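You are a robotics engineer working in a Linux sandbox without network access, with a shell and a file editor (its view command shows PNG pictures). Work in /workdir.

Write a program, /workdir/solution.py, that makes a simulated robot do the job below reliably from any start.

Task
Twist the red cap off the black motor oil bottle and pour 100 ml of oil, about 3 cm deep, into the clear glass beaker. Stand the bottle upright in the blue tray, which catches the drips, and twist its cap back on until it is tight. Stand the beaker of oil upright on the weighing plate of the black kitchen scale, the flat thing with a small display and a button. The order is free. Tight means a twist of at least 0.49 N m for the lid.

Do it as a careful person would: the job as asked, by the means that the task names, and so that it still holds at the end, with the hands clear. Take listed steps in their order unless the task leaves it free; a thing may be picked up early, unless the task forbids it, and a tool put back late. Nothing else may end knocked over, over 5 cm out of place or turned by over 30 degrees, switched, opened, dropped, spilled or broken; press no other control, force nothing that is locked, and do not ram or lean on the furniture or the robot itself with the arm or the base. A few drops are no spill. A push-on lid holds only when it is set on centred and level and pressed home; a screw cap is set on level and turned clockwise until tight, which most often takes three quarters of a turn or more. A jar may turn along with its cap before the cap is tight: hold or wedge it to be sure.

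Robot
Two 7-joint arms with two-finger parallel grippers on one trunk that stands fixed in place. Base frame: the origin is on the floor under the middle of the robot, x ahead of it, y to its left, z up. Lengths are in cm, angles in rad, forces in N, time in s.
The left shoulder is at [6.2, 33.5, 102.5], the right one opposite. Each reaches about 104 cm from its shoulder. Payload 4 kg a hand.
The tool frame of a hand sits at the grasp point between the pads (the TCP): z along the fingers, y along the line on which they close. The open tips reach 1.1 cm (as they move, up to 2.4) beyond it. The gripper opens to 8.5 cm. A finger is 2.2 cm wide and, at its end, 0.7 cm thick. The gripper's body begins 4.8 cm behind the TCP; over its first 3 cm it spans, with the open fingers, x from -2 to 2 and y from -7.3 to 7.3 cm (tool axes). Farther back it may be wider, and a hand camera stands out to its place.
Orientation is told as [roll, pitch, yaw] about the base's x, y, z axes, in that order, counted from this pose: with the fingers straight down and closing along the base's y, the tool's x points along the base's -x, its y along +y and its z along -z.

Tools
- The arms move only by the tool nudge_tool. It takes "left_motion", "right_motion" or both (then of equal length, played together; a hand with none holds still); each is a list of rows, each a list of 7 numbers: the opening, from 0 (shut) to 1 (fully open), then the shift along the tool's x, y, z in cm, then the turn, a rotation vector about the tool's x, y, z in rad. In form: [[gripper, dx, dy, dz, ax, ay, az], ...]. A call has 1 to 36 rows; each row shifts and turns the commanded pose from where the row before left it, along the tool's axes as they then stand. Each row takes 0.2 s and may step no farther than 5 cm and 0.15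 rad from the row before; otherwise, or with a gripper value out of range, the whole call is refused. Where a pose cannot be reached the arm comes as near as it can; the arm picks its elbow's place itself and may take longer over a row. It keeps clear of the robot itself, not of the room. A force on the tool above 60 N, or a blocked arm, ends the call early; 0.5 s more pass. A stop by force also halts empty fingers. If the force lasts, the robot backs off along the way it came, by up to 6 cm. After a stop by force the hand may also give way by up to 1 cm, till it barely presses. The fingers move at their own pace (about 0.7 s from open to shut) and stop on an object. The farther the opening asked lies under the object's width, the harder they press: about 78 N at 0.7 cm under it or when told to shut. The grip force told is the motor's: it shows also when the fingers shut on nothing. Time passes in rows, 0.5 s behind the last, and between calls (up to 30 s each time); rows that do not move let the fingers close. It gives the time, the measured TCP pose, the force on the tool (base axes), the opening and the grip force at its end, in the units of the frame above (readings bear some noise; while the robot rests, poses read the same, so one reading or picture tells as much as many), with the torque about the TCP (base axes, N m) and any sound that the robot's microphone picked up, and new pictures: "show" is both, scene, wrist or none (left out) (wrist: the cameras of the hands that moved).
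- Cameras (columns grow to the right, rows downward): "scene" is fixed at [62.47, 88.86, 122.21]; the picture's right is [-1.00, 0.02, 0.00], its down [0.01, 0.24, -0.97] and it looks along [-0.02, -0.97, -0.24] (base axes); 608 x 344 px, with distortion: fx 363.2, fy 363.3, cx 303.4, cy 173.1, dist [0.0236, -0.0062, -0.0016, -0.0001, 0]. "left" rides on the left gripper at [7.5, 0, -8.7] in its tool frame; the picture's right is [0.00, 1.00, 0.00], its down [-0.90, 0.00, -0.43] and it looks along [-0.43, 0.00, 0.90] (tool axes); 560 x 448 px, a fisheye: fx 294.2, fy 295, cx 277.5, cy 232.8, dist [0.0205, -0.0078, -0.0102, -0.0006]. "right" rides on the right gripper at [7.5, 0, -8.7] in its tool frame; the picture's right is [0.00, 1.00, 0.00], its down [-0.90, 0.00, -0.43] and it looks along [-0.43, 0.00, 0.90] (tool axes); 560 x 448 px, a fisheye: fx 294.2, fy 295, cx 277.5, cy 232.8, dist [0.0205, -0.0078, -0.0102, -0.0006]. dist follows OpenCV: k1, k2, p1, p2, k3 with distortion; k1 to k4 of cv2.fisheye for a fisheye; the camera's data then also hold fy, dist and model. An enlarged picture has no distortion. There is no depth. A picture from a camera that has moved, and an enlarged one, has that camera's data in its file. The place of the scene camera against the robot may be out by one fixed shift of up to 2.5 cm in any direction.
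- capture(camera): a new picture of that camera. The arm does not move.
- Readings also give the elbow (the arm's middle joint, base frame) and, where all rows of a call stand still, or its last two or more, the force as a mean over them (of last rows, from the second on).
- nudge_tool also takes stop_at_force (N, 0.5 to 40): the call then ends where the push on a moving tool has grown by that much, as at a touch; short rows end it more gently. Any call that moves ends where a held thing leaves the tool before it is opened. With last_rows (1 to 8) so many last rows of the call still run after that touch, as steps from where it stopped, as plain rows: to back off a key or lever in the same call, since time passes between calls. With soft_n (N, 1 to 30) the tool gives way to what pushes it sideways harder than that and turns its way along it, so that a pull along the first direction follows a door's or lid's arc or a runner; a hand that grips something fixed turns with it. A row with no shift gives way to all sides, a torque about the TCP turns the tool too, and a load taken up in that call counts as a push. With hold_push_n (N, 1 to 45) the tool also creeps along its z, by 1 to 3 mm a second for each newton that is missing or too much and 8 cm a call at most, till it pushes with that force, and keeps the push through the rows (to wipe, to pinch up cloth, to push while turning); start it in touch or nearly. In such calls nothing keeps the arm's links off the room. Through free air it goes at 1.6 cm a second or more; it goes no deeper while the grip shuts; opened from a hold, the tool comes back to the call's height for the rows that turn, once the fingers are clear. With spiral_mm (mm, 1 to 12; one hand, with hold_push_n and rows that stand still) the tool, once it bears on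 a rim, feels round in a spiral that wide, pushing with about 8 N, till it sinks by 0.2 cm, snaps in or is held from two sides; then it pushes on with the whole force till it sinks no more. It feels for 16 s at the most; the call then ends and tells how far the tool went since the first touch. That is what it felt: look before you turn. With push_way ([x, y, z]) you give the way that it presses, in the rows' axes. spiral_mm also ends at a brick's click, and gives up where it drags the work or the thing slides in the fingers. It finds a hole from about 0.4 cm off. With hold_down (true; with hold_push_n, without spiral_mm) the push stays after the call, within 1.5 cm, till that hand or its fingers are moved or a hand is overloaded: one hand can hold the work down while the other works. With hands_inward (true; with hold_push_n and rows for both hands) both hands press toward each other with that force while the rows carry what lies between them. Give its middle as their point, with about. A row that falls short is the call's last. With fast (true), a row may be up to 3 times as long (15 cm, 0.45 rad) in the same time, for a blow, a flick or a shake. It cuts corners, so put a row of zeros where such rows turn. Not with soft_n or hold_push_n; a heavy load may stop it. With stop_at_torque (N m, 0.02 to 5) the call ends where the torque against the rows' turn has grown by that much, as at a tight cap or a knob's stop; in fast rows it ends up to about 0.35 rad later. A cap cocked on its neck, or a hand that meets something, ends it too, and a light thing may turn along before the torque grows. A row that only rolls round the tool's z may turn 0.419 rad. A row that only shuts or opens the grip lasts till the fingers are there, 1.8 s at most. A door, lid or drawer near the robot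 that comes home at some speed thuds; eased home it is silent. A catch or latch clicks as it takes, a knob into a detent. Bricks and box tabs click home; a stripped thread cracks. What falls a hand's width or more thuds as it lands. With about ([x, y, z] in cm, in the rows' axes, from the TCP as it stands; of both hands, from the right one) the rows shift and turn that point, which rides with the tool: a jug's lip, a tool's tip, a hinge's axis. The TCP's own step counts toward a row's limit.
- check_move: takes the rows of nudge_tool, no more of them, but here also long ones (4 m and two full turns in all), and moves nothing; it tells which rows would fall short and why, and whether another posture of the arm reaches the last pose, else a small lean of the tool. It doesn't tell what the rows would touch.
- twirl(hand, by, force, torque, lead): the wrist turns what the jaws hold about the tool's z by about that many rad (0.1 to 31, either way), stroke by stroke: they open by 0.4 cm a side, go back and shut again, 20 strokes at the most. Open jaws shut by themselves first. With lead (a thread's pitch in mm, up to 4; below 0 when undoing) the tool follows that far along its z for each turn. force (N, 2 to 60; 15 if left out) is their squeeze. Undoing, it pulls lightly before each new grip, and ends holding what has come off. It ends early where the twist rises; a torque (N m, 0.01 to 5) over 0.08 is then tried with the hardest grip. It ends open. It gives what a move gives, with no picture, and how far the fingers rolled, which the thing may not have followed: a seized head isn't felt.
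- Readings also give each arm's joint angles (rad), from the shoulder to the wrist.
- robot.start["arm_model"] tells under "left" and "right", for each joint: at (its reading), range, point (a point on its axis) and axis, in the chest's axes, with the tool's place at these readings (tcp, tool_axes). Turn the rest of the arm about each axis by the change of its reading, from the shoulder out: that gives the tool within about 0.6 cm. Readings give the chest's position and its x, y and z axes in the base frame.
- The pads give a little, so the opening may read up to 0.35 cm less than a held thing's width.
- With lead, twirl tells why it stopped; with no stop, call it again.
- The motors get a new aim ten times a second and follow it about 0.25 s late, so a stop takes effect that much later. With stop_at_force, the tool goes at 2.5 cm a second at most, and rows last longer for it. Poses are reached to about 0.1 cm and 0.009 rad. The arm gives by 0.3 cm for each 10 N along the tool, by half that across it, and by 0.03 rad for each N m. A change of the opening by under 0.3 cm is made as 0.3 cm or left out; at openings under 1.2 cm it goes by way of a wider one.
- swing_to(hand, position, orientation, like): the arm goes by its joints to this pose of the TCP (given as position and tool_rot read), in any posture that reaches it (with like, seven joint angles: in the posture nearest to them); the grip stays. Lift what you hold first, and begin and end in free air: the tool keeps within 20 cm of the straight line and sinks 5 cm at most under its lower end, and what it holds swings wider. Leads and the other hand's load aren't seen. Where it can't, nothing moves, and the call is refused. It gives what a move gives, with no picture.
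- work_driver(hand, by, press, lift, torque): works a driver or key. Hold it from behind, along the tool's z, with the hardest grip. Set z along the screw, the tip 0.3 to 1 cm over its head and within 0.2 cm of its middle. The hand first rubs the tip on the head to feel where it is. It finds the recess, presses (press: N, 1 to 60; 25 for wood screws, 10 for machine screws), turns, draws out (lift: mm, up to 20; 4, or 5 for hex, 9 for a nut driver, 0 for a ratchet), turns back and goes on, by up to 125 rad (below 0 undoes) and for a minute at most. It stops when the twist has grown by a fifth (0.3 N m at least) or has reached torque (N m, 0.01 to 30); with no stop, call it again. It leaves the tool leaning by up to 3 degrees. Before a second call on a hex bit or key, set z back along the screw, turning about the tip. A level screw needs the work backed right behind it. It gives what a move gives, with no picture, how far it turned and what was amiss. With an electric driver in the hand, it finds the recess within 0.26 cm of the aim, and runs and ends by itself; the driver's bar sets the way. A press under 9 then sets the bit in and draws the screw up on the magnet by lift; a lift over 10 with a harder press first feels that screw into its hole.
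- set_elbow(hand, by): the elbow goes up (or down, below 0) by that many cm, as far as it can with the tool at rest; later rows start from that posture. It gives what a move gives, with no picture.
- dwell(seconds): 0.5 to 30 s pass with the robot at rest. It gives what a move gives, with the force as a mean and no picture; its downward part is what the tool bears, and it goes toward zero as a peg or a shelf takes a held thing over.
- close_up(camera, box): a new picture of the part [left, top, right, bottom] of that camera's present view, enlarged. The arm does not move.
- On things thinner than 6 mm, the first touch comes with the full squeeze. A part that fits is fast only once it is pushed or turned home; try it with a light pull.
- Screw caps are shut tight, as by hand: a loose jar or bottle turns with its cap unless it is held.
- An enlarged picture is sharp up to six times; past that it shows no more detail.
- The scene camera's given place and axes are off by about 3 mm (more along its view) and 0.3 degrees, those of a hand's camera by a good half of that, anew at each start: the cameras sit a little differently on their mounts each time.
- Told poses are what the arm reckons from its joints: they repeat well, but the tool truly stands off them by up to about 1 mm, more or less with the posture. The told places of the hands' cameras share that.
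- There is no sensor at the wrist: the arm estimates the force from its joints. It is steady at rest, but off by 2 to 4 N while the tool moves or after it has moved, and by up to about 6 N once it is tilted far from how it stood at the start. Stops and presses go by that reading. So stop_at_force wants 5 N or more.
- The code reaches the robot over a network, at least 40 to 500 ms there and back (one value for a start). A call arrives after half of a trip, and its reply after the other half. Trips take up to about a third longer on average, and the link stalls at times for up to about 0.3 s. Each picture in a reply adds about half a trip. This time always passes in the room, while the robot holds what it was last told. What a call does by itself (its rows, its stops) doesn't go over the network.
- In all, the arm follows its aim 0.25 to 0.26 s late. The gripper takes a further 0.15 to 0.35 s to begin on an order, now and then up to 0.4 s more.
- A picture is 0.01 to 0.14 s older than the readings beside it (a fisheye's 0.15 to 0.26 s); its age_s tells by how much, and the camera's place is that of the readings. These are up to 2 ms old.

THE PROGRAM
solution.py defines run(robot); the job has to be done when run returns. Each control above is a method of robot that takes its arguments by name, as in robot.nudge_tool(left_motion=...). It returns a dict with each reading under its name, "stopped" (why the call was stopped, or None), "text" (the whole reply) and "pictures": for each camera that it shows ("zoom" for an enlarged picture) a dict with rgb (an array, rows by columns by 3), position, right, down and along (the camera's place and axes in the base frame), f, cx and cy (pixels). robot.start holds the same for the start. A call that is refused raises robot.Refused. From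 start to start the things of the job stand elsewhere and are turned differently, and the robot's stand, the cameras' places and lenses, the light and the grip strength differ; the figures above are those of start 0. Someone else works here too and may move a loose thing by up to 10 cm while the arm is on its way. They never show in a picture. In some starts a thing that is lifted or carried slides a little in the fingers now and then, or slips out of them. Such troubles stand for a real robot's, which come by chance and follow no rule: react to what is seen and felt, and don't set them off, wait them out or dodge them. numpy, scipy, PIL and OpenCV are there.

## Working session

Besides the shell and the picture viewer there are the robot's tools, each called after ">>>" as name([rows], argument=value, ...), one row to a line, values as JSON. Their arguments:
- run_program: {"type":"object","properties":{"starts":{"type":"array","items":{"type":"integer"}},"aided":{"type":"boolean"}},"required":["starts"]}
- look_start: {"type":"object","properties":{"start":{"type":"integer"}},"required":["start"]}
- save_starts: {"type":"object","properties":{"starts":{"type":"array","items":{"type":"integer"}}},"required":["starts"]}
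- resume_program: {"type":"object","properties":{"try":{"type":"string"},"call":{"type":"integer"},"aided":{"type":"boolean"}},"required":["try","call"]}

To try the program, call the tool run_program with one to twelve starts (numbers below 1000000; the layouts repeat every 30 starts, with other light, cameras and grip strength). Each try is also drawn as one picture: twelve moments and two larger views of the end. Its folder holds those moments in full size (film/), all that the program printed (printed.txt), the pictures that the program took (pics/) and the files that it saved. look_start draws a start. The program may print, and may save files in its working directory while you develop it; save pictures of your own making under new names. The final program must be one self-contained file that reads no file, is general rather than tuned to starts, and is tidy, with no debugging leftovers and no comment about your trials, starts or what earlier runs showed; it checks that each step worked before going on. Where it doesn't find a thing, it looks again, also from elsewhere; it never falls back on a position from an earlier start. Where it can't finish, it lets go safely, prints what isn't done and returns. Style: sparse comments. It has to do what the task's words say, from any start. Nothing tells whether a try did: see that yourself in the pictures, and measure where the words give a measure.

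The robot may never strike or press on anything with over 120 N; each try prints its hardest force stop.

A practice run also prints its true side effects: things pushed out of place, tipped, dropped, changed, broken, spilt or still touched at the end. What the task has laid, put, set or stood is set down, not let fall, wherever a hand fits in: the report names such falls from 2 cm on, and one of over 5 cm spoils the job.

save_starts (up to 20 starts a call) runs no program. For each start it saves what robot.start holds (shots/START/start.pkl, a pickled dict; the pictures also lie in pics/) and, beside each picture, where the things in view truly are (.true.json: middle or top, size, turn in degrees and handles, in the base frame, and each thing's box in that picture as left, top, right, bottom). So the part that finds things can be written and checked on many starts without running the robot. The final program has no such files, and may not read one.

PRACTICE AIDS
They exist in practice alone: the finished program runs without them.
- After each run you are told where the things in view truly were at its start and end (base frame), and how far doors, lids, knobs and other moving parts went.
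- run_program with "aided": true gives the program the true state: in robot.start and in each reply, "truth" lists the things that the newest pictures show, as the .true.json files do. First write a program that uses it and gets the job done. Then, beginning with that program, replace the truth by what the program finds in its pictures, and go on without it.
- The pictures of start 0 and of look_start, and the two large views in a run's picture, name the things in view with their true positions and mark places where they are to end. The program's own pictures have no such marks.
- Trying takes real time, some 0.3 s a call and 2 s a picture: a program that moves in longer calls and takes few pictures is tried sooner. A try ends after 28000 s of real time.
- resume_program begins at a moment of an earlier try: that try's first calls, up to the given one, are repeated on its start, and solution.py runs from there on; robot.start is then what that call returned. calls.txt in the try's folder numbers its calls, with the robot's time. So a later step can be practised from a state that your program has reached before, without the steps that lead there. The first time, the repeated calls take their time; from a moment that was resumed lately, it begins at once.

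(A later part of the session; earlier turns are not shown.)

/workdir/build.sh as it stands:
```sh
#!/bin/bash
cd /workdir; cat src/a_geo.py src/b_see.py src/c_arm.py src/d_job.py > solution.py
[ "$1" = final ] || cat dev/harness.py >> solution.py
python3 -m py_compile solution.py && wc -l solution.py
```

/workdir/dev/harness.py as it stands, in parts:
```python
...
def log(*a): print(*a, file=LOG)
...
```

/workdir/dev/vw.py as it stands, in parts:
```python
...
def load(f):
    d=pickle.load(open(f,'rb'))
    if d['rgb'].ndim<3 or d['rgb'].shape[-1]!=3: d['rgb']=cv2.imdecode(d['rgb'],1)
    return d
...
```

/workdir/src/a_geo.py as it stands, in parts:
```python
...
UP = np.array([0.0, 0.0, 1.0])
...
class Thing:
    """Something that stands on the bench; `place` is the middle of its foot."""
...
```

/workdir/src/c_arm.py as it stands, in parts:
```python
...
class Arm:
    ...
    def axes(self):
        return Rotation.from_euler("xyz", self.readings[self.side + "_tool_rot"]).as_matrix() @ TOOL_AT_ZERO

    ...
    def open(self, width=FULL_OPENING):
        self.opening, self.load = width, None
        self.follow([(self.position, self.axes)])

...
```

```bash
cd /workdir && sed -n 331,778p src/d_job.py
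```

```text
            self.hold = axes.T @ (arm.position - foot) + self.neck_error
        return arm.position - axes @ self.hold, np.inf if foot is None else length(self.hold - BODY_HOLD)

    def neck_place(self):
        return at(np.median([self.bottle_in_hand()[0] for _ in range(3)], axis=0))

    def move_bottle(self, goal, target=None):
        """The right hand takes the closed bottle by its cap and stands it at `goal()`."""
        arm = self.right

        def pose_at(place, heading):
            return cap_pose(place, heading, CAP_MIDDLE, 0.7)

        def plan():
            bottle, (place, yaw) = self.things["bottle"], goal()
            arrivals = arm.radial(bottle.place) + SWERVES + wrap(yaw - bottle.yaw, 180)
            margin = self.room_to_grip(arm, pose_at(place + 2 * UP, arrivals), ("bottle",))
            cost = 0.0002 * (SWERVES ** 2 + (arrivals - arm.radial(place)) ** 2)
            return pose_at(bottle.place, self.grip_heading(arm, "bottle", pose_at, margin, cost))

        def nearest_goal():
            (place, yaw), present = goal(), self.things["bottle"].yaw
            return place, present + wrap(yaw - present, 180)

        self.approach(arm, "bottle", plan, 7.5)
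        arm.grip("bottle")
        self.carry(arm, "bottle", lambda view: self.cap_in_hand(arm, view) - CAP_MIDDLE * UP, nearest_goal, target)
        self.put_down(arm)

    def hold_bottle(self):
        """The right hand grips the bottle's body, where both hands can work on it."""
        arm = self.right
        if arm.load == "body":
            return
        place, heading = self.station()
        if self.cap_state == "tight":
            self.move_bottle(lambda: (place, heading))
        if self.cap_state != "tight" or self.shift_of("bottle", arm.look()) is None:
            self.survey("bottle")
        bottle = self.things["bottle"]
        heading += wrap(bottle.yaw - heading, 180)
        start = backed_off(body_pose(bottle.place, heading))[0] + UP
        self.park(arm)
        arm.swing(*SWING_POSE, WRIST_BENT_UP)
        arm.opening = FULL_OPENING
        for position in (at(start, 30), start):
            arm.move(position, heading)
            if self.cap_state != "off":
                middle, quality = fit_cap([arm.look()], bottle.place + CAP_MIDDLE * UP, rise=True)
                if quality < 0.3 or length(at(middle) - at(bottle.place)) > 2:
                    raise Failed("the bottle is not where it stood")
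        if self.cap_state == "off":
            foot = find_neck(arm.look(), bottle.place + spin(heading) @ self.neck_error, spin(heading))
            if foot is None or length(at(foot) - bottle.place) > 2.5:
                raise Failed("the bottle is not where it stood")
        if arm.touch(body_pose(bottle.place, heading)[0] - arm.position, 9):
            raise Failed("the right hand met something on its way to the bottle")
        self.hold = BODY_HOLD
        self.grip_body()

    def grip_body(self):
        """Shuts the right hand, which is round the standing bottle."""
        arm = self.right
        if self.cap_state == "off":
            foot, slide = self.bottle_in_hand()
            if slide == np.inf:
                raise Failed("the bottle is not between the right fingers")
            arm.move(body_pose(at(foot), arm.heading)[0], pitch=BODY_PITCH, step=1.0)
            self.things["bottle"] = Thing("bottle", at(foot), arm.heading)
        self.hold = BODY_HOLD
        arm.grip("body")

    def carry_open_bottle(self, place, heading):
        def locate(view):
            foot, slide = self.bottle_in_hand(view)
            if slide == np.inf:
                raise Failed("the bottle's neck is not where the right hand should have it")
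            return foot

        self.things["bottle"].yaw = self.right.heading
        self.carry(self.right, "bottle", locate, lambda: (place, heading))

    def tilt_bottle(self, tilt, step=3.0):
        """Tilts the open bottle about its lip, which stays over the beaker; tells how far it has slid."""
        poses = [(foot + axes @ self.hold, axes @ aim(0.0, BODY_PITCH)) for foot, axes in (
            tilted_bottle(*self.pouring_at, x) for x in np.linspace(self.tilt, tilt, int(abs(tilt - self.tilt) / step) + 2))]
        start, self.aimed, self.tilt = self.aimed, poses[-1] if tilt else None, tilt
        self.right.drive(poses[1:], start=start)
        return self.bottle_in_hand()[1]

    def right_bottle(self):
        for tilt in (self.tilt - 15, 40.0, 12.0, 0.0):
            if 0 <= tilt < self.tilt:
                self.tilt_bottle(tilt, 4.0)

    def stand_bottle(self):
        """Stands the open bottle that the right hand holds, and takes a fresh hold."""
        self.right_bottle()
        self.set_down(self.right, self.bottle_in_hand()[0][2] - BENCH)
        self.right.open()
        self.grip_body()

    def stroke(self, middle, degrees, **options):
        """Turns the cap in the left hand about its axis, following the thread."""
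        arm = self.left
        poses = [(middle + spin(angle) @ (arm.position - middle) + UP * THREAD_PITCH * angle / 360, spin(angle) @ arm.axes)
                 for angle in np.linspace(0, degrees, int(abs(degrees) / 5) + 2)[1:]]
        return arm.follow(poses, **options)

    def grip_cap(self, middle, heading):
        """The left hand swings open round the cap on the bottle to `heading` and grips it."""
        arm = self.left
        arm.open(6.5)
        arm.move(cap_pose(at(middle), heading, middle[2] - BENCH)[0], heading)
        middle = self.cap_in_hand(arm)
        arm.move(cap_pose(at(middle), heading, middle[2] - BENCH)[0], heading)
        arm.grip("cap")
        return middle

    def stroke_ends(self):
        """The headings between which the left hand, which is at the cap, can turn it."""
        arm, place = self.left, self.things["bottle"].place

        def farthest(turns):
            headings = arm.heading + turns
            for heading in headings[self.room(arm, cap_pose(place, headings, CAP_MIDDLE + 3), ("bottle",)) > 0]:
                if arm.reaches(*(cap_pose(place, x, CAP_MIDDLE + 4) for x in np.linspace(arm.heading, heading, 5))):
                    return heading
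            return arm.heading

        high = farthest(np.arange(STROKE / 2, 0, -7.5))
        low = farthest(np.arange(high - STROKE - arm.heading, 0, 7.5))
        if high - low < 45:
            raise Failed("the left hand has no room to turn the cap")
        return low, high

    def reach_cap_on_bottle(self):
        def pose_at(place, heading):
            return cap_pose(place, heading, CAP_MIDDLE)

        self.approach(self.left, "bottle", lambda: pose_at(
            self.things["bottle"].place, self.grip_heading(self.left, "bottle", pose_at)), 6.5)

    def calibrate(self, low, high):
        """Seen from both ends of the stroke, the left camera's error turns with the hand and the cap stays put."""
        arm = self.left
        middle, sights = self.cap_in_hand(arm), []
        for heading in (high, low):
            arm.move(cap_pose(at(middle), heading, CAP_MIDDLE)[0], heading)
            sights += [self.cap_in_hand(arm), spin(arm.heading)]
        first, first_axes, second, second_axes = sights
        level = np.linalg.solve((first_axes - second_axes)[:2, :2], (first - second)[:2])
        arm.sight_error = arm.sight_error + (*level, (first + second)[2] / 2 - BENCH - CAP_MIDDLE)

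    def unscrew(self, low, high):
        """Turns the cap till it can be lifted off; returns where it sat."""
        arm = self.left
        middle = self.cap_in_hand(arm)
        self.cap_state = "loose"
        while self.screwed > -400:
            middle = self.grip_cap(middle, low)
            if self.stroke(middle, high - low):
                raise Failed("the cap does not turn")
            self.screwed -= high - low
            if self.screwed <= 0:
                seated = arm.position
                if not arm.touch(3 * UP, 12):
                    self.cap_state, self.screwed = "off", 0.0
                    return middle
                arm.move(seated)
        raise Hopeless("the cap does not come off")

    def screw_on(self):
        """Turns the cap on till two strokes in a row end at the torque; takes it off if it runs wrong."""
        arm = self.left
        low, high = self.stroke_ends()
        middle, stops = self.cap_in_hand(arm), 0
        while stops < 2 and self.screwed < 2.5 * THREAD_TURN:
            middle = self.grip_cap(middle, high)
            stopped = self.stroke(middle, low - high, hold_push_n=8, push_way=arm.downward, stop_at_torque=TIGHT_NM)
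            self.screwed += high - arm.heading
            if stopped and "torque" not in stopped:
                raise Failed("the left hand met something while it turned the cap")
            stops = 0 if not stopped else stops + 1 if high - arm.heading < 25 else 1
        if stops < 2 or self.screwed < THREAD_TURN / 2:
            self.screwed = min(self.screwed, THREAD_TURN)
            self.unscrew(low, high)
            raise Failed("the cap did not run true on the thread")
        self.cap_state = "tight"

    def lay_cap_aside(self):
        arm = self.left
        bottle = self.things["bottle"].place
        pour_start = tilted_bottle(self.things["beaker"].place, self.pour_heading(), 0)[0]
        places, headings = self.free_spots(4.0), np.arange(-100.0, 31, 10)
        lane = length(places[:, None] - np.linspace(bottle, pour_start, 8)).min(-1) - 7
        margin = np.minimum(self.clearance(places + UP) - 3, lane)[:, None]
        margin = np.minimum(margin, self.room_to_grip(arm, cap_pose(places[:, None], headings, 1.1), ()))
        cost = 0.02 * length(places - bottle)[:, None] + 0.005 * np.abs(headings - arm.radial(places)[:, None])
        place, heading = best(list(itertools.product(places, headings)), margin.ravel(), cost.ravel(),
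                              lambda option: arm.gets_to(cap_pose(*option, 1.1)))
        arm.travel(cap_pose(place, heading, 1.1)[0] + 2.5 * UP, heading, CAP_PITCH, 2.5)
        middle = self.cap_in_hand(arm)
        self.set_down(arm, middle[2] - CAP_HEIGHT / 2 - BENCH, 6)
        arm.withdraw()
        self.things["cap"] = Thing("cap", at(middle))
        if self.shift_of("cap", arm.look()) is None:
            self.survey("cap")

    def watch_beaker(self):
        """The left hand goes where it sees into the beaker past the bottle; returns the heading to pour at."""
        for _ in range(4):
            beaker, heading = self.things["beaker"].place, self.pour_heading()
            headings = heading + np.arange(-150.0, -44, 5)
            side = best(headings, self.room(self.left, watch_pose(beaker, headings)), 0.01 * np.abs(headings - heading + 85),
                        lambda side: self.left.gets_to(watch_pose(beaker, side)))
            self.left.travel(watch_pose(beaker, side)[0], side, WATCH_PITCH)
            shift = self.shift_of("beaker", self.left.look())
            if shift is None:
                self.survey("beaker")
            elif shift < 1.5:
                return heading
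        raise Failed("the beaker could not be kept in view")

    def take_cap(self):
        arm = self.left

        def pose_at(place, heading):
            return cap_pose(place, heading, 1.2)

        if "cap" not in self.things:
            self.survey("cap")
        self.approach(arm, "cap", lambda: pose_at(self.things["cap"].place, self.grip_heading(arm, "cap", pose_at)), 6.5)
        arm.grip("cap")
        del self.things["cap"]

    def seat_cap(self):
        """Sets the cap in the left hand on the neck, feeling round for it if it lands on the rim."""
        arm = self.left
        heading = self.grip_heading(arm, "bottle", lambda place, heading: cap_pose(place, heading, CAP_MIDDLE))
        arm.travel(cap_pose(self.things["bottle"].place, heading, CAP_MIDDLE + 4.5)[0], heading, CAP_PITCH, 2.5)
        for offset in ((0, 0), (0.4, 0), (-0.4, 0), (0, 0.4), (0, -0.4)):
            above = self.neck_place() + spin(self.right.heading) @ (*offset, CAP_MIDDLE + 3)
            for _ in range(2):
                arm.move(arm.position + above - self.cap_in_hand(arm), heading, CAP_PITCH, 1.0)
            top = arm.position
            arm.touch(-3.5 * UP, 7)
            if top[2] - arm.position[2] < 2.1:
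                arm.follow([(arm.position, arm.axes)] * 2, hold_push_n=10, spiral_mm=4, push_way=arm.downward)
            if top[2] - arm.position[2] > 2.1 and self.cap_in_hand(arm)[2] < BENCH + CAP_MIDDLE + 1:
                self.cap_state = "loose"
                return
            arm.move(top, step=1.0)
        raise Failed("the cap does not go on the neck")

    def cap_on_neck(self):
        """Whether the right hand, which holds the bottle's body, sees the cap on it."""
        arm, view = self.right, self.right.look()
        face = level_grid((-1.5, -1.0, -1.0, 1.1), CAP_MIDDLE - BENCH, 0.5) - self.hold
        return np.nan_to_num(view.sample(view.red, arm.position + face @ spin(arm.heading).T)).mean() > 0.3

    def recover(self):
        """Puts down what the hands carry; only the bottle's body stays held."""
        left, right = self.left, self.right
        if left.load == "cap" and self.cap_state == "off":
            self.lay_cap_aside()
        elif left.load == "beaker":
            self.make_room(left, "beaker")
            self.put_down(left)
        else:
            left.withdraw()
        if right.load == "body":
            self.right_bottle()
            if not self.cap_on_neck():
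                self.cap_state, self.screwed = "off", 0.0
                self.things["bottle"] = Thing("bottle", self.bottle_in_hand()[0], right.heading)
                self.make_room(right, "bottle")
                self.stand_bottle()
            elif self.cap_state == "off":
                self.cap_state = "loose"
        elif right.load:
            self.make_room(right, "bottle")
            self.put_down(right)
        else:
            right.withdraw()
        for kind in {"bottle", "beaker"} & set(self.things) if self.clutter is not None else ():
            self.things[kind].place = self.footing(self.things[kind].place)

    def attempt(self, step):
        """Tries a step till it works; returns the last trouble if it does not."""
        troubles = Failed, Hopeless, self.robot.Refused
        for _ in range(ATTEMPTS):
            try:
                return step()
            except troubles as error:
                trouble = error
            for _ in range(3):
                with suppress(*troubles):
                    self.recover()
                    break
            if isinstance(trouble, Hopeless):
                break
        return trouble

    # The steps of the job

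    def look_round(self):
        self.survey("bottle", "beaker", "tray", "scale")

    def open_bottle(self):
        self.hold_bottle()
        if self.cap_state == "off":
            return
        self.reach_cap_on_bottle()
        ends = self.stroke_ends()
        if self.cap_state == "tight":
            self.calibrate(*ends)
        middle = self.unscrew(*ends)
        self.neck_error += spin(-self.right.heading) @ (self.neck_place() - at(middle))
        self.lay_cap_aside()

    def pour(self):
        if self.cap_state != "off":
            raise Hopeless("the cap is on the bottle")
        self.hold_bottle()
        heading = self.watch_beaker()
        self.pouring_at = self.things["beaker"].place, heading
        self.carry_open_bottle(tilted_bottle(*self.pouring_at, 0)[0], heading)

        def tilt_to(tilt, step=3.0):
            if self.tilt_bottle(tilt, step) > 1.8:
                raise Failed("the bottle has slid in the right hand")

        def read_oil():
            self.oil = oil_volume(self.left.look(), self.things["beaker"])
            return self.readings["time"]

        for tilt in (8.0, 25.0, 46.0):
            tilt_to(tilt)
            shift = self.shift_of("beaker", self.left.look())
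            if shift is None and tilt > 40 or length(self.things["beaker"].place - self.pouring_at[0]) > 1.5:
                raise Failed("the beaker is not under the bottle's lip")
        self.pouring_at = self.things["beaker"].place, heading
        read_oil()
        tilt, flowed = self.tilt, False
        while self.oil < WANTED_ML - 7 and tilt < 112:
            now, coming = self.readings["time"], 0.0
            while self.oil + coming < WANTED_ML + RIPPLE_ML and tilt < 112:
                tilt_to(tilt)
                before, then, now = self.oil, now, read_oil()
                gain = max(self.oil - before, 0)
                rate, flowed = gain / max(now - then, 0.5), flowed or gain > 2.5
                coming = 0.7 * gain + 0.5 * rate
                wanted_rate = np.clip((WANTED_ML - self.oil) / 8, 2.0, 5.0)
                tilt += np.clip(0.25 * (wanted_rate - rate) + gain / 30, -2, 1.2) if flowed else 2
            tilt = self.tilt - 0.5
            tilt_to(tilt - 10, 6.0)
            self.readings.update(self.robot.dwell(seconds=2.5))
            read_oil()
        self.right_bottle()
        if abs(self.oil - WANTED_ML) > 12:
            raise Hopeless(f"the beaker holds about {self.oil:.0f} ml")

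    def close_bottle(self):
        if self.cap_state == "tight":
            return self.right.withdraw()
        self.hold_bottle()
        if self.cap_state == "off":
            self.left.rise()
            self.carry_open_bottle(*self.station())
            self.stand_bottle()
            self.take_cap()
            self.seat_cap()
        else:
            self.reach_cap_on_bottle()
        self.screw_on()
        self.left.withdraw()
        self.right.withdraw()

    def bottle_to_tray(self):
        if self.cap_state != "tight":
            raise Hopeless("its cap is not tight")
        for moves in range(2):
            self.survey("bottle", "tray", "beaker")
            bottle, tray = self.things["bottle"], self.things["tray"]
            if tray.distance(bottle.place + ring(*SIZES["bottle"][:3], -30.0) @ spin(bottle.yaw).T).max() < 0:
                return
            if not moves:
                self.move_bottle(lambda: (self.things["tray"].place, self.things["tray"].yaw), "tray")
        raise Failed("the bottle is not in the tray")

    def beaker_to_scale(self):
        arm = self.left
        if self.oil < WANTED_ML / 3:
            raise Hopeless("it has not been filled")
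        self.survey("beaker", "scale")

        def plate():
            return self.things["scale"].part(PLATE)

        def pose_at(place, heading):
            return grip_pose(place, heading, BEAKER_PITCH, BEAKER_HOLD)

        def goal():
            headings = arm.radial(plate()) + SWERVES
            margin = self.room_to_grip(arm, pose_at(plate() + 2 * UP, headings), ("beaker",))
            return plate(), best(headings, margin, 0.01 * np.abs(SWERVES))

        def locate(view):
            foot = find_oil(view, arm.position - BEAKER_HOLD * UP, depth)
            if foot is None:
                raise Failed("the beaker is not between the left fingers")
            return foot

        depth = self.oil / (np.pi * BEAKER_BORE ** 2)
        self.approach(arm, "beaker", lambda: pose_at(self.things["beaker"].place, self.grip_heading(arm, "beaker", pose_at)))
        arm.grip("beaker")
        self.things["beaker"].yaw = arm.heading
        self.carry(arm, "beaker", locate, goal, "scale")
        self.put_down(arm)
        foot = find_oil(arm.look(), self.things["beaker"].place, depth)
        self.survey("scale")
        if foot is None or length((foot - plate())[:2]) > 3:
            raise Failed("the beaker is not on the weighing plate")

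    def clear_hands(self):
        for arm in (self.left, self.right):
            arm.withdraw()
        for arm in (self.left, self.right):
            self.park(arm)


def run(robot):
    job = Job(robot)
    trouble = job.attempt(job.look_round)
    if trouble:
        print(f"Nothing is done: {trouble}.")
        return
    for step, purpose in (
            (job.open_bottle, "taking the cap off"),
            (job.pour, "pouring 100 ml into the beaker"),
            (job.close_bottle, "twisting the cap on tight"),
            (job.bottle_to_tray, "standing the bottle in the tray"),
            (job.beaker_to_scale, "standing the beaker on the scale"),
            (job.clear_hands, "drawing the hands back")):
        trouble = job.attempt(step)
        if trouble:
            print(f"Not done: {purpose} ({trouble}).")
```

```bash
cd /workdir && cat dev/harness.py dev/ed.py dev/sum.sh dev/lg.sh dev/vw.py
```

```text
# ---- dev harness ----
import pickle, inspect, traceback
np.set_printoptions(precision=2, suppress=True, linewidth=200)
NAMES = {"bottle": "motor oil bottle", "beaker": "lab beaker", "tray": "bolt tray", "scale": "kitchen scale pan", "cap": "lid"}
LOG = open("log.txt", "w", buffering=1)
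TRUTH = {}
def log(*a): print(*a, file=LOG)
def where():
    return ">".join([f.function for f in inspect.stack(0)[2:] if f.function not in ("call", "follow", "drive", "look", "run", "<module>", "<lambda>", "_run_code", "_run_module_code", "run_path", "_run_module_as_main", "traced", "_drv", "attempt", "_rec2")][::-1])
class Spy:
    last, held = {}, set()
    def holding(s):
        st = s.state; out = set()
        if st["left_gripper_force"] > 10: out |= {"lab beaker"} if st["left_width"] > 6.2 else {"lid"}
        if st["right_gripper_force"] > 10: out |= {"motor oil bottle"} | ({"lid"} if st["right_width"] < 5 else set())
        return out
    def __init__(s, r): s.r, s.start, s.Refused, s.n, s.state, s.ref = r, r.start, r.Refused, 0, {k: v for k, v in r.start.items() if k not in ("pictures", "arm_model")}, {}
    def __getattr__(s, name):
        def call(**kw):
            rep = getattr(s.r, name)(**kw); s.n += 1
            s.state.update({k: v for k, v in rep.items() if k not in ("pictures", "truth") and name != "check_move"}); st = s.state; w = where()
            s.held = s.held | s.holding()
            if name == "check_move": log(f"#{s.n} check {w}", rep["text"][:150].replace("\n", "|"))
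            elif name == "capture":
                c = kw["camera"]; pic = rep["pictures"][c]; T = {t["name"]: t for t in rep.get("truth") or []}
                TRUTH.clear(); TRUTH.update(T); s.ref.update(T)
                pickle.dump({**pic, "rgb": cv2.imencode(".png", pic["rgb"])[1], "truth": list(s.ref.values()), "fresh": list(T), "where": w, "state": st}, open(f"v{s.n:03d}_{c}.pkl", "wb"))
                TRUTH.update(s.ref)
                for n, t in T.items():
                    c0 = np.array(t.get("centre", t.get("top"))); c1 = s.last.get(n)
                    if c1 is not None and length(c0 - c1) > 1 and n in NAMES.values() and n not in s.held: log("!! MOVED", n, c1, c0)
                    s.last[n] = c0
                s.held = {n for n in s.held if n not in T} | s.holding()
                p = np.array(st[c + "_position"]); R = Rotation.from_euler("xyz", st[c + "_tool_rot"]).as_matrix() @ TOOL_AT_ZERO
                near = [f"{k} tool{R.T @ (np.array(T[n]['centre']) - p)} tilt {T[n]['tilt']} yaw {T[n]['yaw']}" for k, n in NAMES.items() if n in T and "centre" in T[n] and st[c + "_width"] < 7.3 and length(np.array(T[n]["centre"]) - p) < (3 if k == "cap" else 6)]
                log(f"#{s.n} look {c} {w}", *near)
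            else:
                for h in ("left", "right"):
                    if h + "_motion" in kw or kw.get("hand") == h:
                        log(f"#{s.n} t={st['time']:.1f} {h[0].upper()} {w} n{len(kw.get(h + '_motion', []))} p{np.array(st[h + '_position'])} w{st[h + '_width']:.2f} F{np.round(st[h + '_wrist_force'], 0)} T{np.array(st[h + '_torque'])} q{np.round(st[h + '_joint angles'], 1)}", *(["STOP " + rep["stopped"]] if rep.get("stopped") else []),
                            *[l for l in rep["text"].split("\n") if not l.startswith(("time", "left", "right", "chest", "stopped"))])
            return rep
        return call
def _err(kind, th):
    t = TRUTH.get(NAMES[kind])
    if th is None or t is None: return str(th)
    p = th.place + (1.8 * way(th.yaw) if kind == "scale" else 0); c = np.array(t.get("centre", t.get("top")))
    return f"{th.place[:2]} yaw {th.yaw:.0f} err {(p - c)[:2]}" + (f" {wrap(th.yaw - t['yaw'] - 90 * (kind == 'scale'), 180):.1f}" if kind in ("bottle", "tray", "scale") else "")
_oil = oil_volume
def oil_volume(*a):
    v = _oil(*a); log(f"   oil {v}"); return v
_fo = find_oil
def find_oil(v, f, d):
    r = _fo(v, f, d); log("   find_oil", r, None if r is None else r + 4.7 * UP - _true("lab beaker")); return r
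def _method(name, show):
    f = getattr(Job, name)
    def traced(s, *a, **k):
        r = f(s, *a, **k); log("  ", name, show(s, r, a)); return r
    setattr(Job, name, traced)
def _true(n): return np.array(TRUTH[n]["centre"]) if n in TRUTH else np.full(3, np.nan)
_method("cap_in_hand", lambda s, r, a: f"{r} err {r - _true('lid')}")
def _bih(s, r, a):
    R = s.right.axes @ aim(0.0, BODY_PITCH).T
    return f"hold {s.hold} slide {r[1]:.1f} err {R.T @ (r[0] + 11.15 * R[:, 2] - _true('motor oil bottle'))} tilt {s.tilt:.1f}"
_method("bottle_in_hand", _bih)
_method("stroke_ends", lambda s, r, a: np.array(r))
_method("find", lambda s, r, a: a[0] + " " + _err(a[0], r))
_method("cap_on_neck", lambda s, r, a: r)
_method("screw_on", lambda s, r, a: s.screwed)
_method("station", lambda s, r, a: r)
_method("pour_heading", lambda s, r, a: r)
import os, json, glob
def _keep(name):
    f = getattr(Job, name)
    def traced(s, *a, **k):
        if RESUME and not s.__dict__.get("resumed"):
            if name != RESUME["step"]: return
            d = pickle.load(open(glob.glob(f"/workdir/runs/{RESUME['run']}*/state_{name}.pkl")[0], "rb"))
            for k2 in ("left", "right"): getattr(s, k2).__dict__.update(d.pop(k2))
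            s.readings.update(d.pop("readings")); s.robot.n = d.pop("n"); s.robot.state.update(s.readings); s.robot.ref.update(d.pop("ref"))
            s.things = {k2: Thing(*v) for k2, v in d.pop("things").items()}; s.__dict__.update(d); s.resumed = True
        d = {k2: v for k2, v in s.__dict__.items() if k2 not in ("left", "right", "readings", "things", "robot", "resumed")}
        d.update({k2: {a2: v for a2, v in getattr(s, k2).__dict__.items() if a2 not in ("robot", "readings")} for k2 in ("left", "right")})
        d.update(readings={k2: v for k2, v in s.readings.items() if k2 not in ("pictures", "arm_model", "truth")}, n=s.robot.n, ref=s.robot.ref, things={k2: (v.kind, v.place, v.yaw) for k2, v in s.things.items()})
        if not os.path.exists(f"state_{name}.pkl"): pickle.dump(d, open(f"state_{name}.pkl", "wb"))
        log(f"== {name} after call {s.robot.n}")
        try: return f(s, *a, **k)
        except Exception as e: log("!! FAILED", e); raise
    setattr(Job, name, traced)
RESUME = json.load(open("/workdir/dev/resume.json")) if os.path.exists("/workdir/dev/resume.json") else None
for _s in ["look_round", "open_bottle", "pour", "close_bottle", "bottle_to_tray", "beaker_to_scale", "clear_hands"]: _keep(_s)
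_rec = Job.recover
def _rec2(s):
    try: _rec(s)
    except Exception as e: log("!! RECOVER FAILED", e); raise
Job.recover = _rec2
_run = run
def run(robot):
    global RESUME
    spy = Spy(robot)
    if robot.start.get("time", 9) < 1: RESUME = None
    try: _run(spy)
    except Exception: log(traceback.format_exc()); print("CRASH", traceback.format_exc()[-90:])
    log("END")
_drive = Arm.drive
def _drv(s, poses, **o):
    try: return _drive(s, poses, **o)
    except Failed as e:
        if "reach" in str(e):
            p, R = poses[-1]; row = [float(x) for x in (s.opening / 8.5, *(s.axes.T @ (p - s.position)), *turn_of(s.axes.T @ R))]
            log("!! target", p, f"h{bearing(R[:, 1]) + 90:.0f} at", s.position, f"h{s.heading:.0f} p{s.pitch:.0f}", s.robot.r.check_move(**{s.side + "_motion": [row]})["text"].replace("\n", " | ")); s.robot.n += 1
        raise
Arm.drive = _drv
def sub(f,a,b):
    p=f'/workdir/src/{f}.py' if '/' not in f else f; s=open(p).read()
    assert s.count(a)==1,(f,s.count(a),a)
    open(p,'w').write(s.replace(a,b))
def span(f,a,z,b):
    p=f'/workdir/src/{f}.py' if '/' not in f else f; s=open(p).read()
    assert s.count(a)==1,(f,s.count(a),a)
    i=s.index(a); j=s.index(z,i+1) if z else len(s)
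    open(p,'w').write(s[:i]+b+s[j:])
#!/bin/bash
for d in /workdir/runs/$1*; do echo "--- $(basename $d)"; grep -E "^(!!|Traceback|END)|heard" $d/log.txt | sed -E 's/ p\[.*heard/ heard/; s/[a-z_]+>//g' | cut -c1-130 | head -${N:-12}; echo "   oil: $(grep '  oil' $d/log.txt | awk '$2>0{printf "%.0f ", $2}')"; done
#!/bin/bash
# compact log view: lg.sh RUN [grep pattern]
f=$(ls -d /workdir/runs/$1* | head -1)/log.txt
grep -v -E '>(travel|park|withdraw|rise)[> ]' $f | sed -E 's/ q\[[^]]*\]//; s/[a-z_]+>//g; s/ +/ /g; s/\[ /[/g; s/\. / /g; s/\.\]/]/g; s/stopped in //; s/\((left|right) hand\)//' | sed -E "s/STOP row ([0-9]+) : the (force|torque).*/STOP \1 \2/; s/; the commanded pose[^.]*one//" | cut -c1-${W:-150}
import pickle,cv2,sys,glob,numpy as np
def load(f):
    d=pickle.load(open(f,'rb'))
    if d['rgb'].ndim<3 or d['rgb'].shape[-1]!=3: d['rgb']=cv2.imdecode(d['rgb'],1)
    return d
def pic(run,n): return load(glob.glob(f'runs/{run}*/v{int(n):03d}_*.pkl')[0])
def mont(ims,nc,out='dev/m.png'):
    ims=list(ims)
    while len(ims)%nc: ims.append(ims[0]*0)
    cv2.imwrite(out,np.vstack([np.hstack(ims[i:i+nc]) for i in range(0,len(ims),nc)])[...,::-1])
if __name__=='__main__':
    run=sys.argv[1]; ims=[]
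    for a in sys.argv[2:]:
        if ':' in a: run,a=a.split(':')
        im=pic(run,a)['rgb'].copy(); cv2.putText(im,a,(3,440),0,.6,(255,0,255),2); ims.append(im)
    mont(ims,min(3,len(ims)))
```

```bash
cd /workdir && for d in runs/028*; do echo "$(basename $d): $(sed -n '/== bottle_to_tray/,/== beaker_to_scale/p' $d/log.txt | grep -E 'find tray' | awk '{printf "%s ", ($3=="None")?"-":"o"}') | $(sed -n '/== beaker_to_scale/,/== clear/p' $d/log.txt | grep -E 'find scale' | awk '{printf "%s ", ($3=="None")?"-":"o"}')"; done; sed -n '/== bottle_to_tray/,/== beaker_to_scale/p' runs/028_start40/log.txt | grep -E "look|find" | cut -c1-150
```

```text
028_start38: o o o o o o o o  | o o o o o o o o 
028_start40: o o o - - - o o  | o - o o o o o 
028_start41: o - - o o o o o o  | o o o o o o o o o o 
028_start42: o o o o o o o  | o o o o o o o o o o o o o 
028_start43: o o o o o o o o  | o - o o o o o o 
028_start44: o o o o o o o o  | o o o o o o o o o 
028_start45: o o o o o o o  | o o o o o o o o 
028_start46: o o o o o o o o  | o o o o o o o 
028_start47: o o o o o o o  | o o o o o o o 
028_start48: o o o o o o o  | o o o o o o o 
028_start49: o - o o o o o o o  | o o o o o o o o o 
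#280 look left bottle_to_tray>survey
#281 look right bottle_to_tray>survey
   find bottle [61.23  2.01] yaw 8 err [0.33 0.01] 1.1
   find tray [ 48.16 -34.67] yaw 74 err [0.16 0.13] -0.1
   find beaker [61.8 15.4] yaw 0 err [0.  0.3]
#285 look right bottle_to_tray>move_bottle>approach
   find bottle [61.17  1.98] yaw 6 err [ 0.27 -0.02] -1.1
#289 look right bottle_to_tray>move_bottle>carry cap tool[-0.28  0.03  0.76] tilt 0 yaw 179.0
   find tray [ 48.16 -34.67] yaw 74 err [0.16 0.13] -0.1
#291 look right bottle_to_tray>move_bottle>carry cap tool[-0.29 -0.01  0.82] tilt 0 yaw -167.0
   find tray [ 48.16 -34.67] yaw 74 err [0.16 0.13] -0.1
#293 look right bottle_to_tray>move_bottle>carry cap tool[-0.4  -0.06  0.79] tilt 0 yaw -152.0
   find tray None
#295 look right bottle_to_tray>move_bottle>carry cap tool[-0.4   0.    0.83] tilt 0 yaw -138.0
   find tray None
#297 look right bottle_to_tray>move_bottle>carry cap tool[-0.35 -0.03  0.81] tilt 0 yaw -123.0
   find tray None
#299 look right bottle_to_tray>move_bottle>carry cap tool[-0.37 -0.06  0.86] tilt 0 yaw -113.0
   find tray [ 48.16 -34.67] yaw 74 err [0.16 0.13] -0.1
#306 look left bottle_to_tray>survey
#307 look right bottle_to_tray>survey
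   find bottle [ 48.3  -34.86] yaw 78 err [0.4  0.04] 2.2
   find tray [ 48.32 -34.72] yaw 74 err [0.32 0.08] -0.1
   find beaker [61.85 15.3 ] yaw 0 err [0.05 0.2 ]
```

```bash
cd /workdir && ls runs | tail -3 && ls runs/028_start49 | grep -v '^v' && cat >> dev/harness.py <<'EOF'
# fault injection: dev/faults.json = {"start": [[step, method, nth, "before"/"after", action, args...]]}
FAULTS, STEP, COUNT = [], [None], {}
def _fault(job, f):
    log("!! INJECT", f)
    if f[4] == "shift":
        t = job.things[f[5]]; job.things[f[5]] = Thing(t.kind, t.place + np.array([f[6], f[7], 0.0]), t.yaw + (f[8] if len(f) > 8 else 0))
    if f[4] == "drop":
        arm = getattr(job, f[5]); up = (arm.axes.T @ (UP * f[6] / 2)).tolist()
        for rows in ([[1.0, 0, 0, 0, 0, 0, 0]], [[1.0, *up, 0, 0, 0]] * 2, [[arm.opening / 8.5, 0, 0, 0, 0, 0, 0]]):
            job.readings.update(job.robot.nudge_tool(**{f[5] + "_motion": rows}))
def _hook(cls, name):
    f = getattr(cls, name)
    def traced(s, *a, **k):
        if cls is Job: _hook.job = s
        key = (STEP[0], name); COUNT[key] = COUNT.get(key, 0) + 1; n = COUNT[key]
        for x in FAULTS:
            if (x[0], x[1], x[2], x[3]) == (*key, n, "before"): _fault(_hook.job, x)
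        r = f(s, *a, **k)
        for x in FAULTS:
            if (x[0], x[1], x[2], x[3]) == (*key, n, "after"): _fault(_hook.job, x)
        return r
    setattr(cls, name, traced)
def _step(name):
    f = getattr(Job, name)
    def traced(s, *a, **k):
        STEP[0] = name; _hook.job = s
        return f(s, *a, **k)
    setattr(Job, name, traced)
for _s in ["look_round", "open_bottle", "pour", "close_bottle", "bottle_to_tray", "beaker_to_scale", "clear_hands"]: _step(_s)
for _s in ["survey", "move_bottle", "lay_cap_aside", "route", "carry", "hold_bottle", "take_cap", "seat_cap", "watch_beaker", "set_down", "stand_bottle", "carry_open_bottle", "tilt_bottle"]: _hook(Job, _s)
for _s in ["rise", "travel", "grip"]: _hook(Arm, _s)
_run2 = run
def run(robot):
    key = os.path.basename(os.getcwd()); log("cwd", os.getcwd())
    if os.path.exists("/workdir/dev/faults.json"):
        FAULTS.extend(json.load(open("/workdir/dev/faults.json")).get(key.split("start")[-1], []))
    _run2(robot)
EOF
cat > dev/faults.json <<'EOF'
{"60": [["look_round","survey",1,"after","shift","bottle",-6,-7,20], ["open_bottle","lay_cap_aside",1,"after","shift","cap",7,6], ["bottle_to_tray","carry",1,"before","shift","tray",7,7,20], ["beaker_to_scale","survey",1,"after","shift","beaker",7,-7]],
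 "61": [["open_bottle","move_bottle",1,"after","shift","bottle",6,-6,15], ["open_bottle","lay_cap_aside",1,"after","shift","beaker",6,7], ["bottle_to_tray","survey",1,"after","shift","bottle",-7,7], ["beaker_to_scale","carry",1,"before","shift","scale",-7,-7,15]],
 "62": [["open_bottle","route",1,"before","drop","right",4], ["bottle_to_tray","route",3,"before","drop","right",4], ["beaker_to_scale","route",2,"before","drop","left",6]],
 "63": [["open_bottle","lay_cap_aside",1,"before","drop","left",3]]
}
EOF
./build.sh
```

```text
028_start47
028_start48
028_start49
calls.txt
film
film.png
log.txt
pics
printed.txt
solution.py
state_beaker_to_scale.pkl
state_bottle_to_tray.pkl
state_clear_hands.pkl
state_close_bottle.pkl
state_look_round.pkl
state_open_bottle.pkl
state_pour.pkl
1537 solution.py
```

>>> run_program(starts=[60,61,62], aided=true)

```text
start 60: the program ran to its end; ended at 466 s after 381 calls; force stops 0; side effects: none; picture: runs/029_start60/film.png
truly, at the start (base frame, cm): motor oil bottle middle [70.5, -3.1, 96.1], turned -178.0 degrees; lab beaker middle [60.2, 7.7, 89.7], turned 157.0 degrees; bolt tray top [69.9, -37.9, 85.4], turned -149.0 degrees; kitchen scale pan top [81.8, 30.4, 86.8], turned -90.0 degrees; lid middle [70.5, -3.1, 106.5], turned -178.0 degrees
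truly, at the end (base frame, cm): motor oil bottle middle [69.7, -37.4, 96.7], turned -148.0 degrees; lab beaker middle [81.8, 30.7, 91.5], turned -179.0 degrees; bolt tray top [69.9, -37.9, 85.4], turned -149.0 degrees; kitchen scale pan top [81.8, 30.4, 86.8], turned -90.0 degrees; lid middle [69.6, -37.3, 107.1], turned -176.0 degrees
truly, parts that move: kitchen scale tare button slides from 0 (shut) to 2 (open) mm: -0 at the start, -0 to -0 on the way, -0 at the end; vice jaw slides from 0 (shut) to 80 (open) mm: 0 at the start, 0 to 0 on the way, 0 at the end; vice screw bar turns from 0 (shut) to 200 (open) degrees: 0 at the start, 0 to 0 on the way, 0 at the end

start 61: the program ran to its end; ended at 412 s after 347 calls; force stops 0; side effects: none; picture: runs/029_start61/film.png
truly, at the start (base frame, cm): motor oil bottle middle [56.6, -5.6, 96.1], turned -144.0 degrees; lab beaker middle [57.8, 10.3, 89.7], turned 26.0 degrees; bolt tray top [63.3, -41.2, 85.2], turned 61.0 degrees; kitchen scale pan top [69.8, 29.0, 86.8], turned -90.0 degrees; lid middle [56.6, -5.6, 106.5], turned -144.0 degrees; kitchen scale tare button middle [59.4, 23.5, 86.9], slid to -0.0 (shut 0.0, open 0.2)
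truly, at the end (base frame, cm): motor oil bottle middle [63.1, -41.3, 96.5], turned -120.0 degrees; lab beaker middle [70.1, 29.6, 91.5], turned 46.0 degrees; bolt tray top [63.3, -41.2, 85.2], turned 61.0 degrees; kitchen scale pan top [69.8, 29.0, 86.8], turned -90.0 degrees; lid middle [63.1, -41.3, 106.9], turned -152.0 degrees
truly, parts that move: kitchen scale tare button slides from 0 (shut) to 2 (open) mm: -0 at the start, -0 to -0 on the way, -0 at the end; vice jaw slides from 0 (shut) to 80 (open) mm: 0 at the start, 0 to 0 on the way, 0 at the end; vice screw bar turns from 0 (shut) to 200 (open) degrees: 0 at the start, 0 to 0 on the way, 0 at the end

start 62: the program ran to its end; ended at 672 s after 417 calls; force stops 0; side effects: none; picture: runs/029_start62/film.png
truly, at the start (base frame, cm): motor oil bottle middle [51.6, -7.0, 96.1], turned 130.0 degrees; lab beaker middle [57.7, 13.3, 89.7], turned 2.0 degrees; bolt tray top [65.0, -22.8, 85.2], turned 170.0 degrees; kitchen scale pan top [62.6, 29.0, 86.8], turned -90.0 degrees; lid middle [51.6, -7.0, 106.5], turned 130.0 degrees; kitchen scale tare button middle [52.2, 23.5, 86.9], slid to -0.0 (shut 0.0, open 0.2); kitchen scale middle [60.8, 29.0, 85.9], turned -90.0 degrees
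truly, at the end (base frame, cm): motor oil bottle middle [65.1, -24.7, 96.5], turned -3.0 degrees; lab beaker middle [62.6, 29.2, 91.5], turned 12.0 degrees; bolt tray top [65.0, -25.0, 85.2], turned 177.0 degrees; kitchen scale pan top [62.6, 29.0, 86.8], turned -90.0 degrees; lid middle [65.1, -24.7, 106.9], turned -29.0 degrees
truly, parts that move: kitchen scale tare button slides from 0 (shut) to 2 (open) mm: -0 at the start, -0 to -0 on the way, -0 at the end; vice jaw slides from 0 (shut) to 80 (open) mm: 0 at the start, 0 to 0 on the way, 0 at the end; vice screw bar turns from 0 (shut) to 200 (open) degrees: 0 at the start, 0 to 0 on the way, 0 at the end
```

```bash
cd /workdir && head -1 runs/029_start60/log.txt; N=30 dev/sum.sh 029; cat runs/029*/printed.txt
```

```text
cwd /workdir/runs/029_start60
--- 029_start60
!! INJECT ['look_round', 'survey', 1, 'after', 'shift', 'bottle', -6, -7, 20]
!! INJECT ['open_bottle', 'lay_cap_aside', 1, 'after', 'shift', 'cap', 7, 6]
!! INJECT ['bottle_to_tray', 'carry', 1, 'before', 'shift', 'tray', 7, 7, 20]
!! INJECT ['beaker_to_scale', 'survey', 1, 'after', 'shift', 'beaker', 7, -7]
END
   oil: 35 52 54 54 57 70 83 86 82 82 87 88 88 91 94 96 100 104 100 
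--- 029_start61
!! INJECT ['open_bottle', 'move_bottle', 1, 'after', 'shift', 'bottle', 6, -6, 15]
!! INJECT ['open_bottle', 'lay_cap_aside', 1, 'after', 'shift', 'beaker', 6, 7]
!! INJECT ['bottle_to_tray', 'survey', 1, 'after', 'shift', 'bottle', -7, 7]
!! INJECT ['beaker_to_scale', 'carry', 1, 'before', 'shift', 'scale', -7, -7, 15]
END
   oil: 36 49 52 50 55 61 72 77 81 83 84 86 88 91 93 100 99 
--- 029_start62
!! INJECT ['open_bottle', 'route', 1, 'before', 'drop', 'right', 4]
!! FAILED something slipped out of the right hand
!! INJECT ['bottle_to_tray', 'route', 3, 'before', 'drop', 'right', 4]
!! FAILED something slipped out of the right hand
!! MOVED bolt tray [ 65.  -22.8  85.2] [ 65.  -25.   85.2]
!! FAILED something slipped out of the right hand
!! FAILED the beaker has slid in the left hand
!! INJECT ['beaker_to_scale', 'route', 2, 'before', 'drop', 'left', 6]
!! FAILED the beaker has slid in the left hand
END
   oil: 14 34 42 52 68 79 90 93 96 100 102 100 
```

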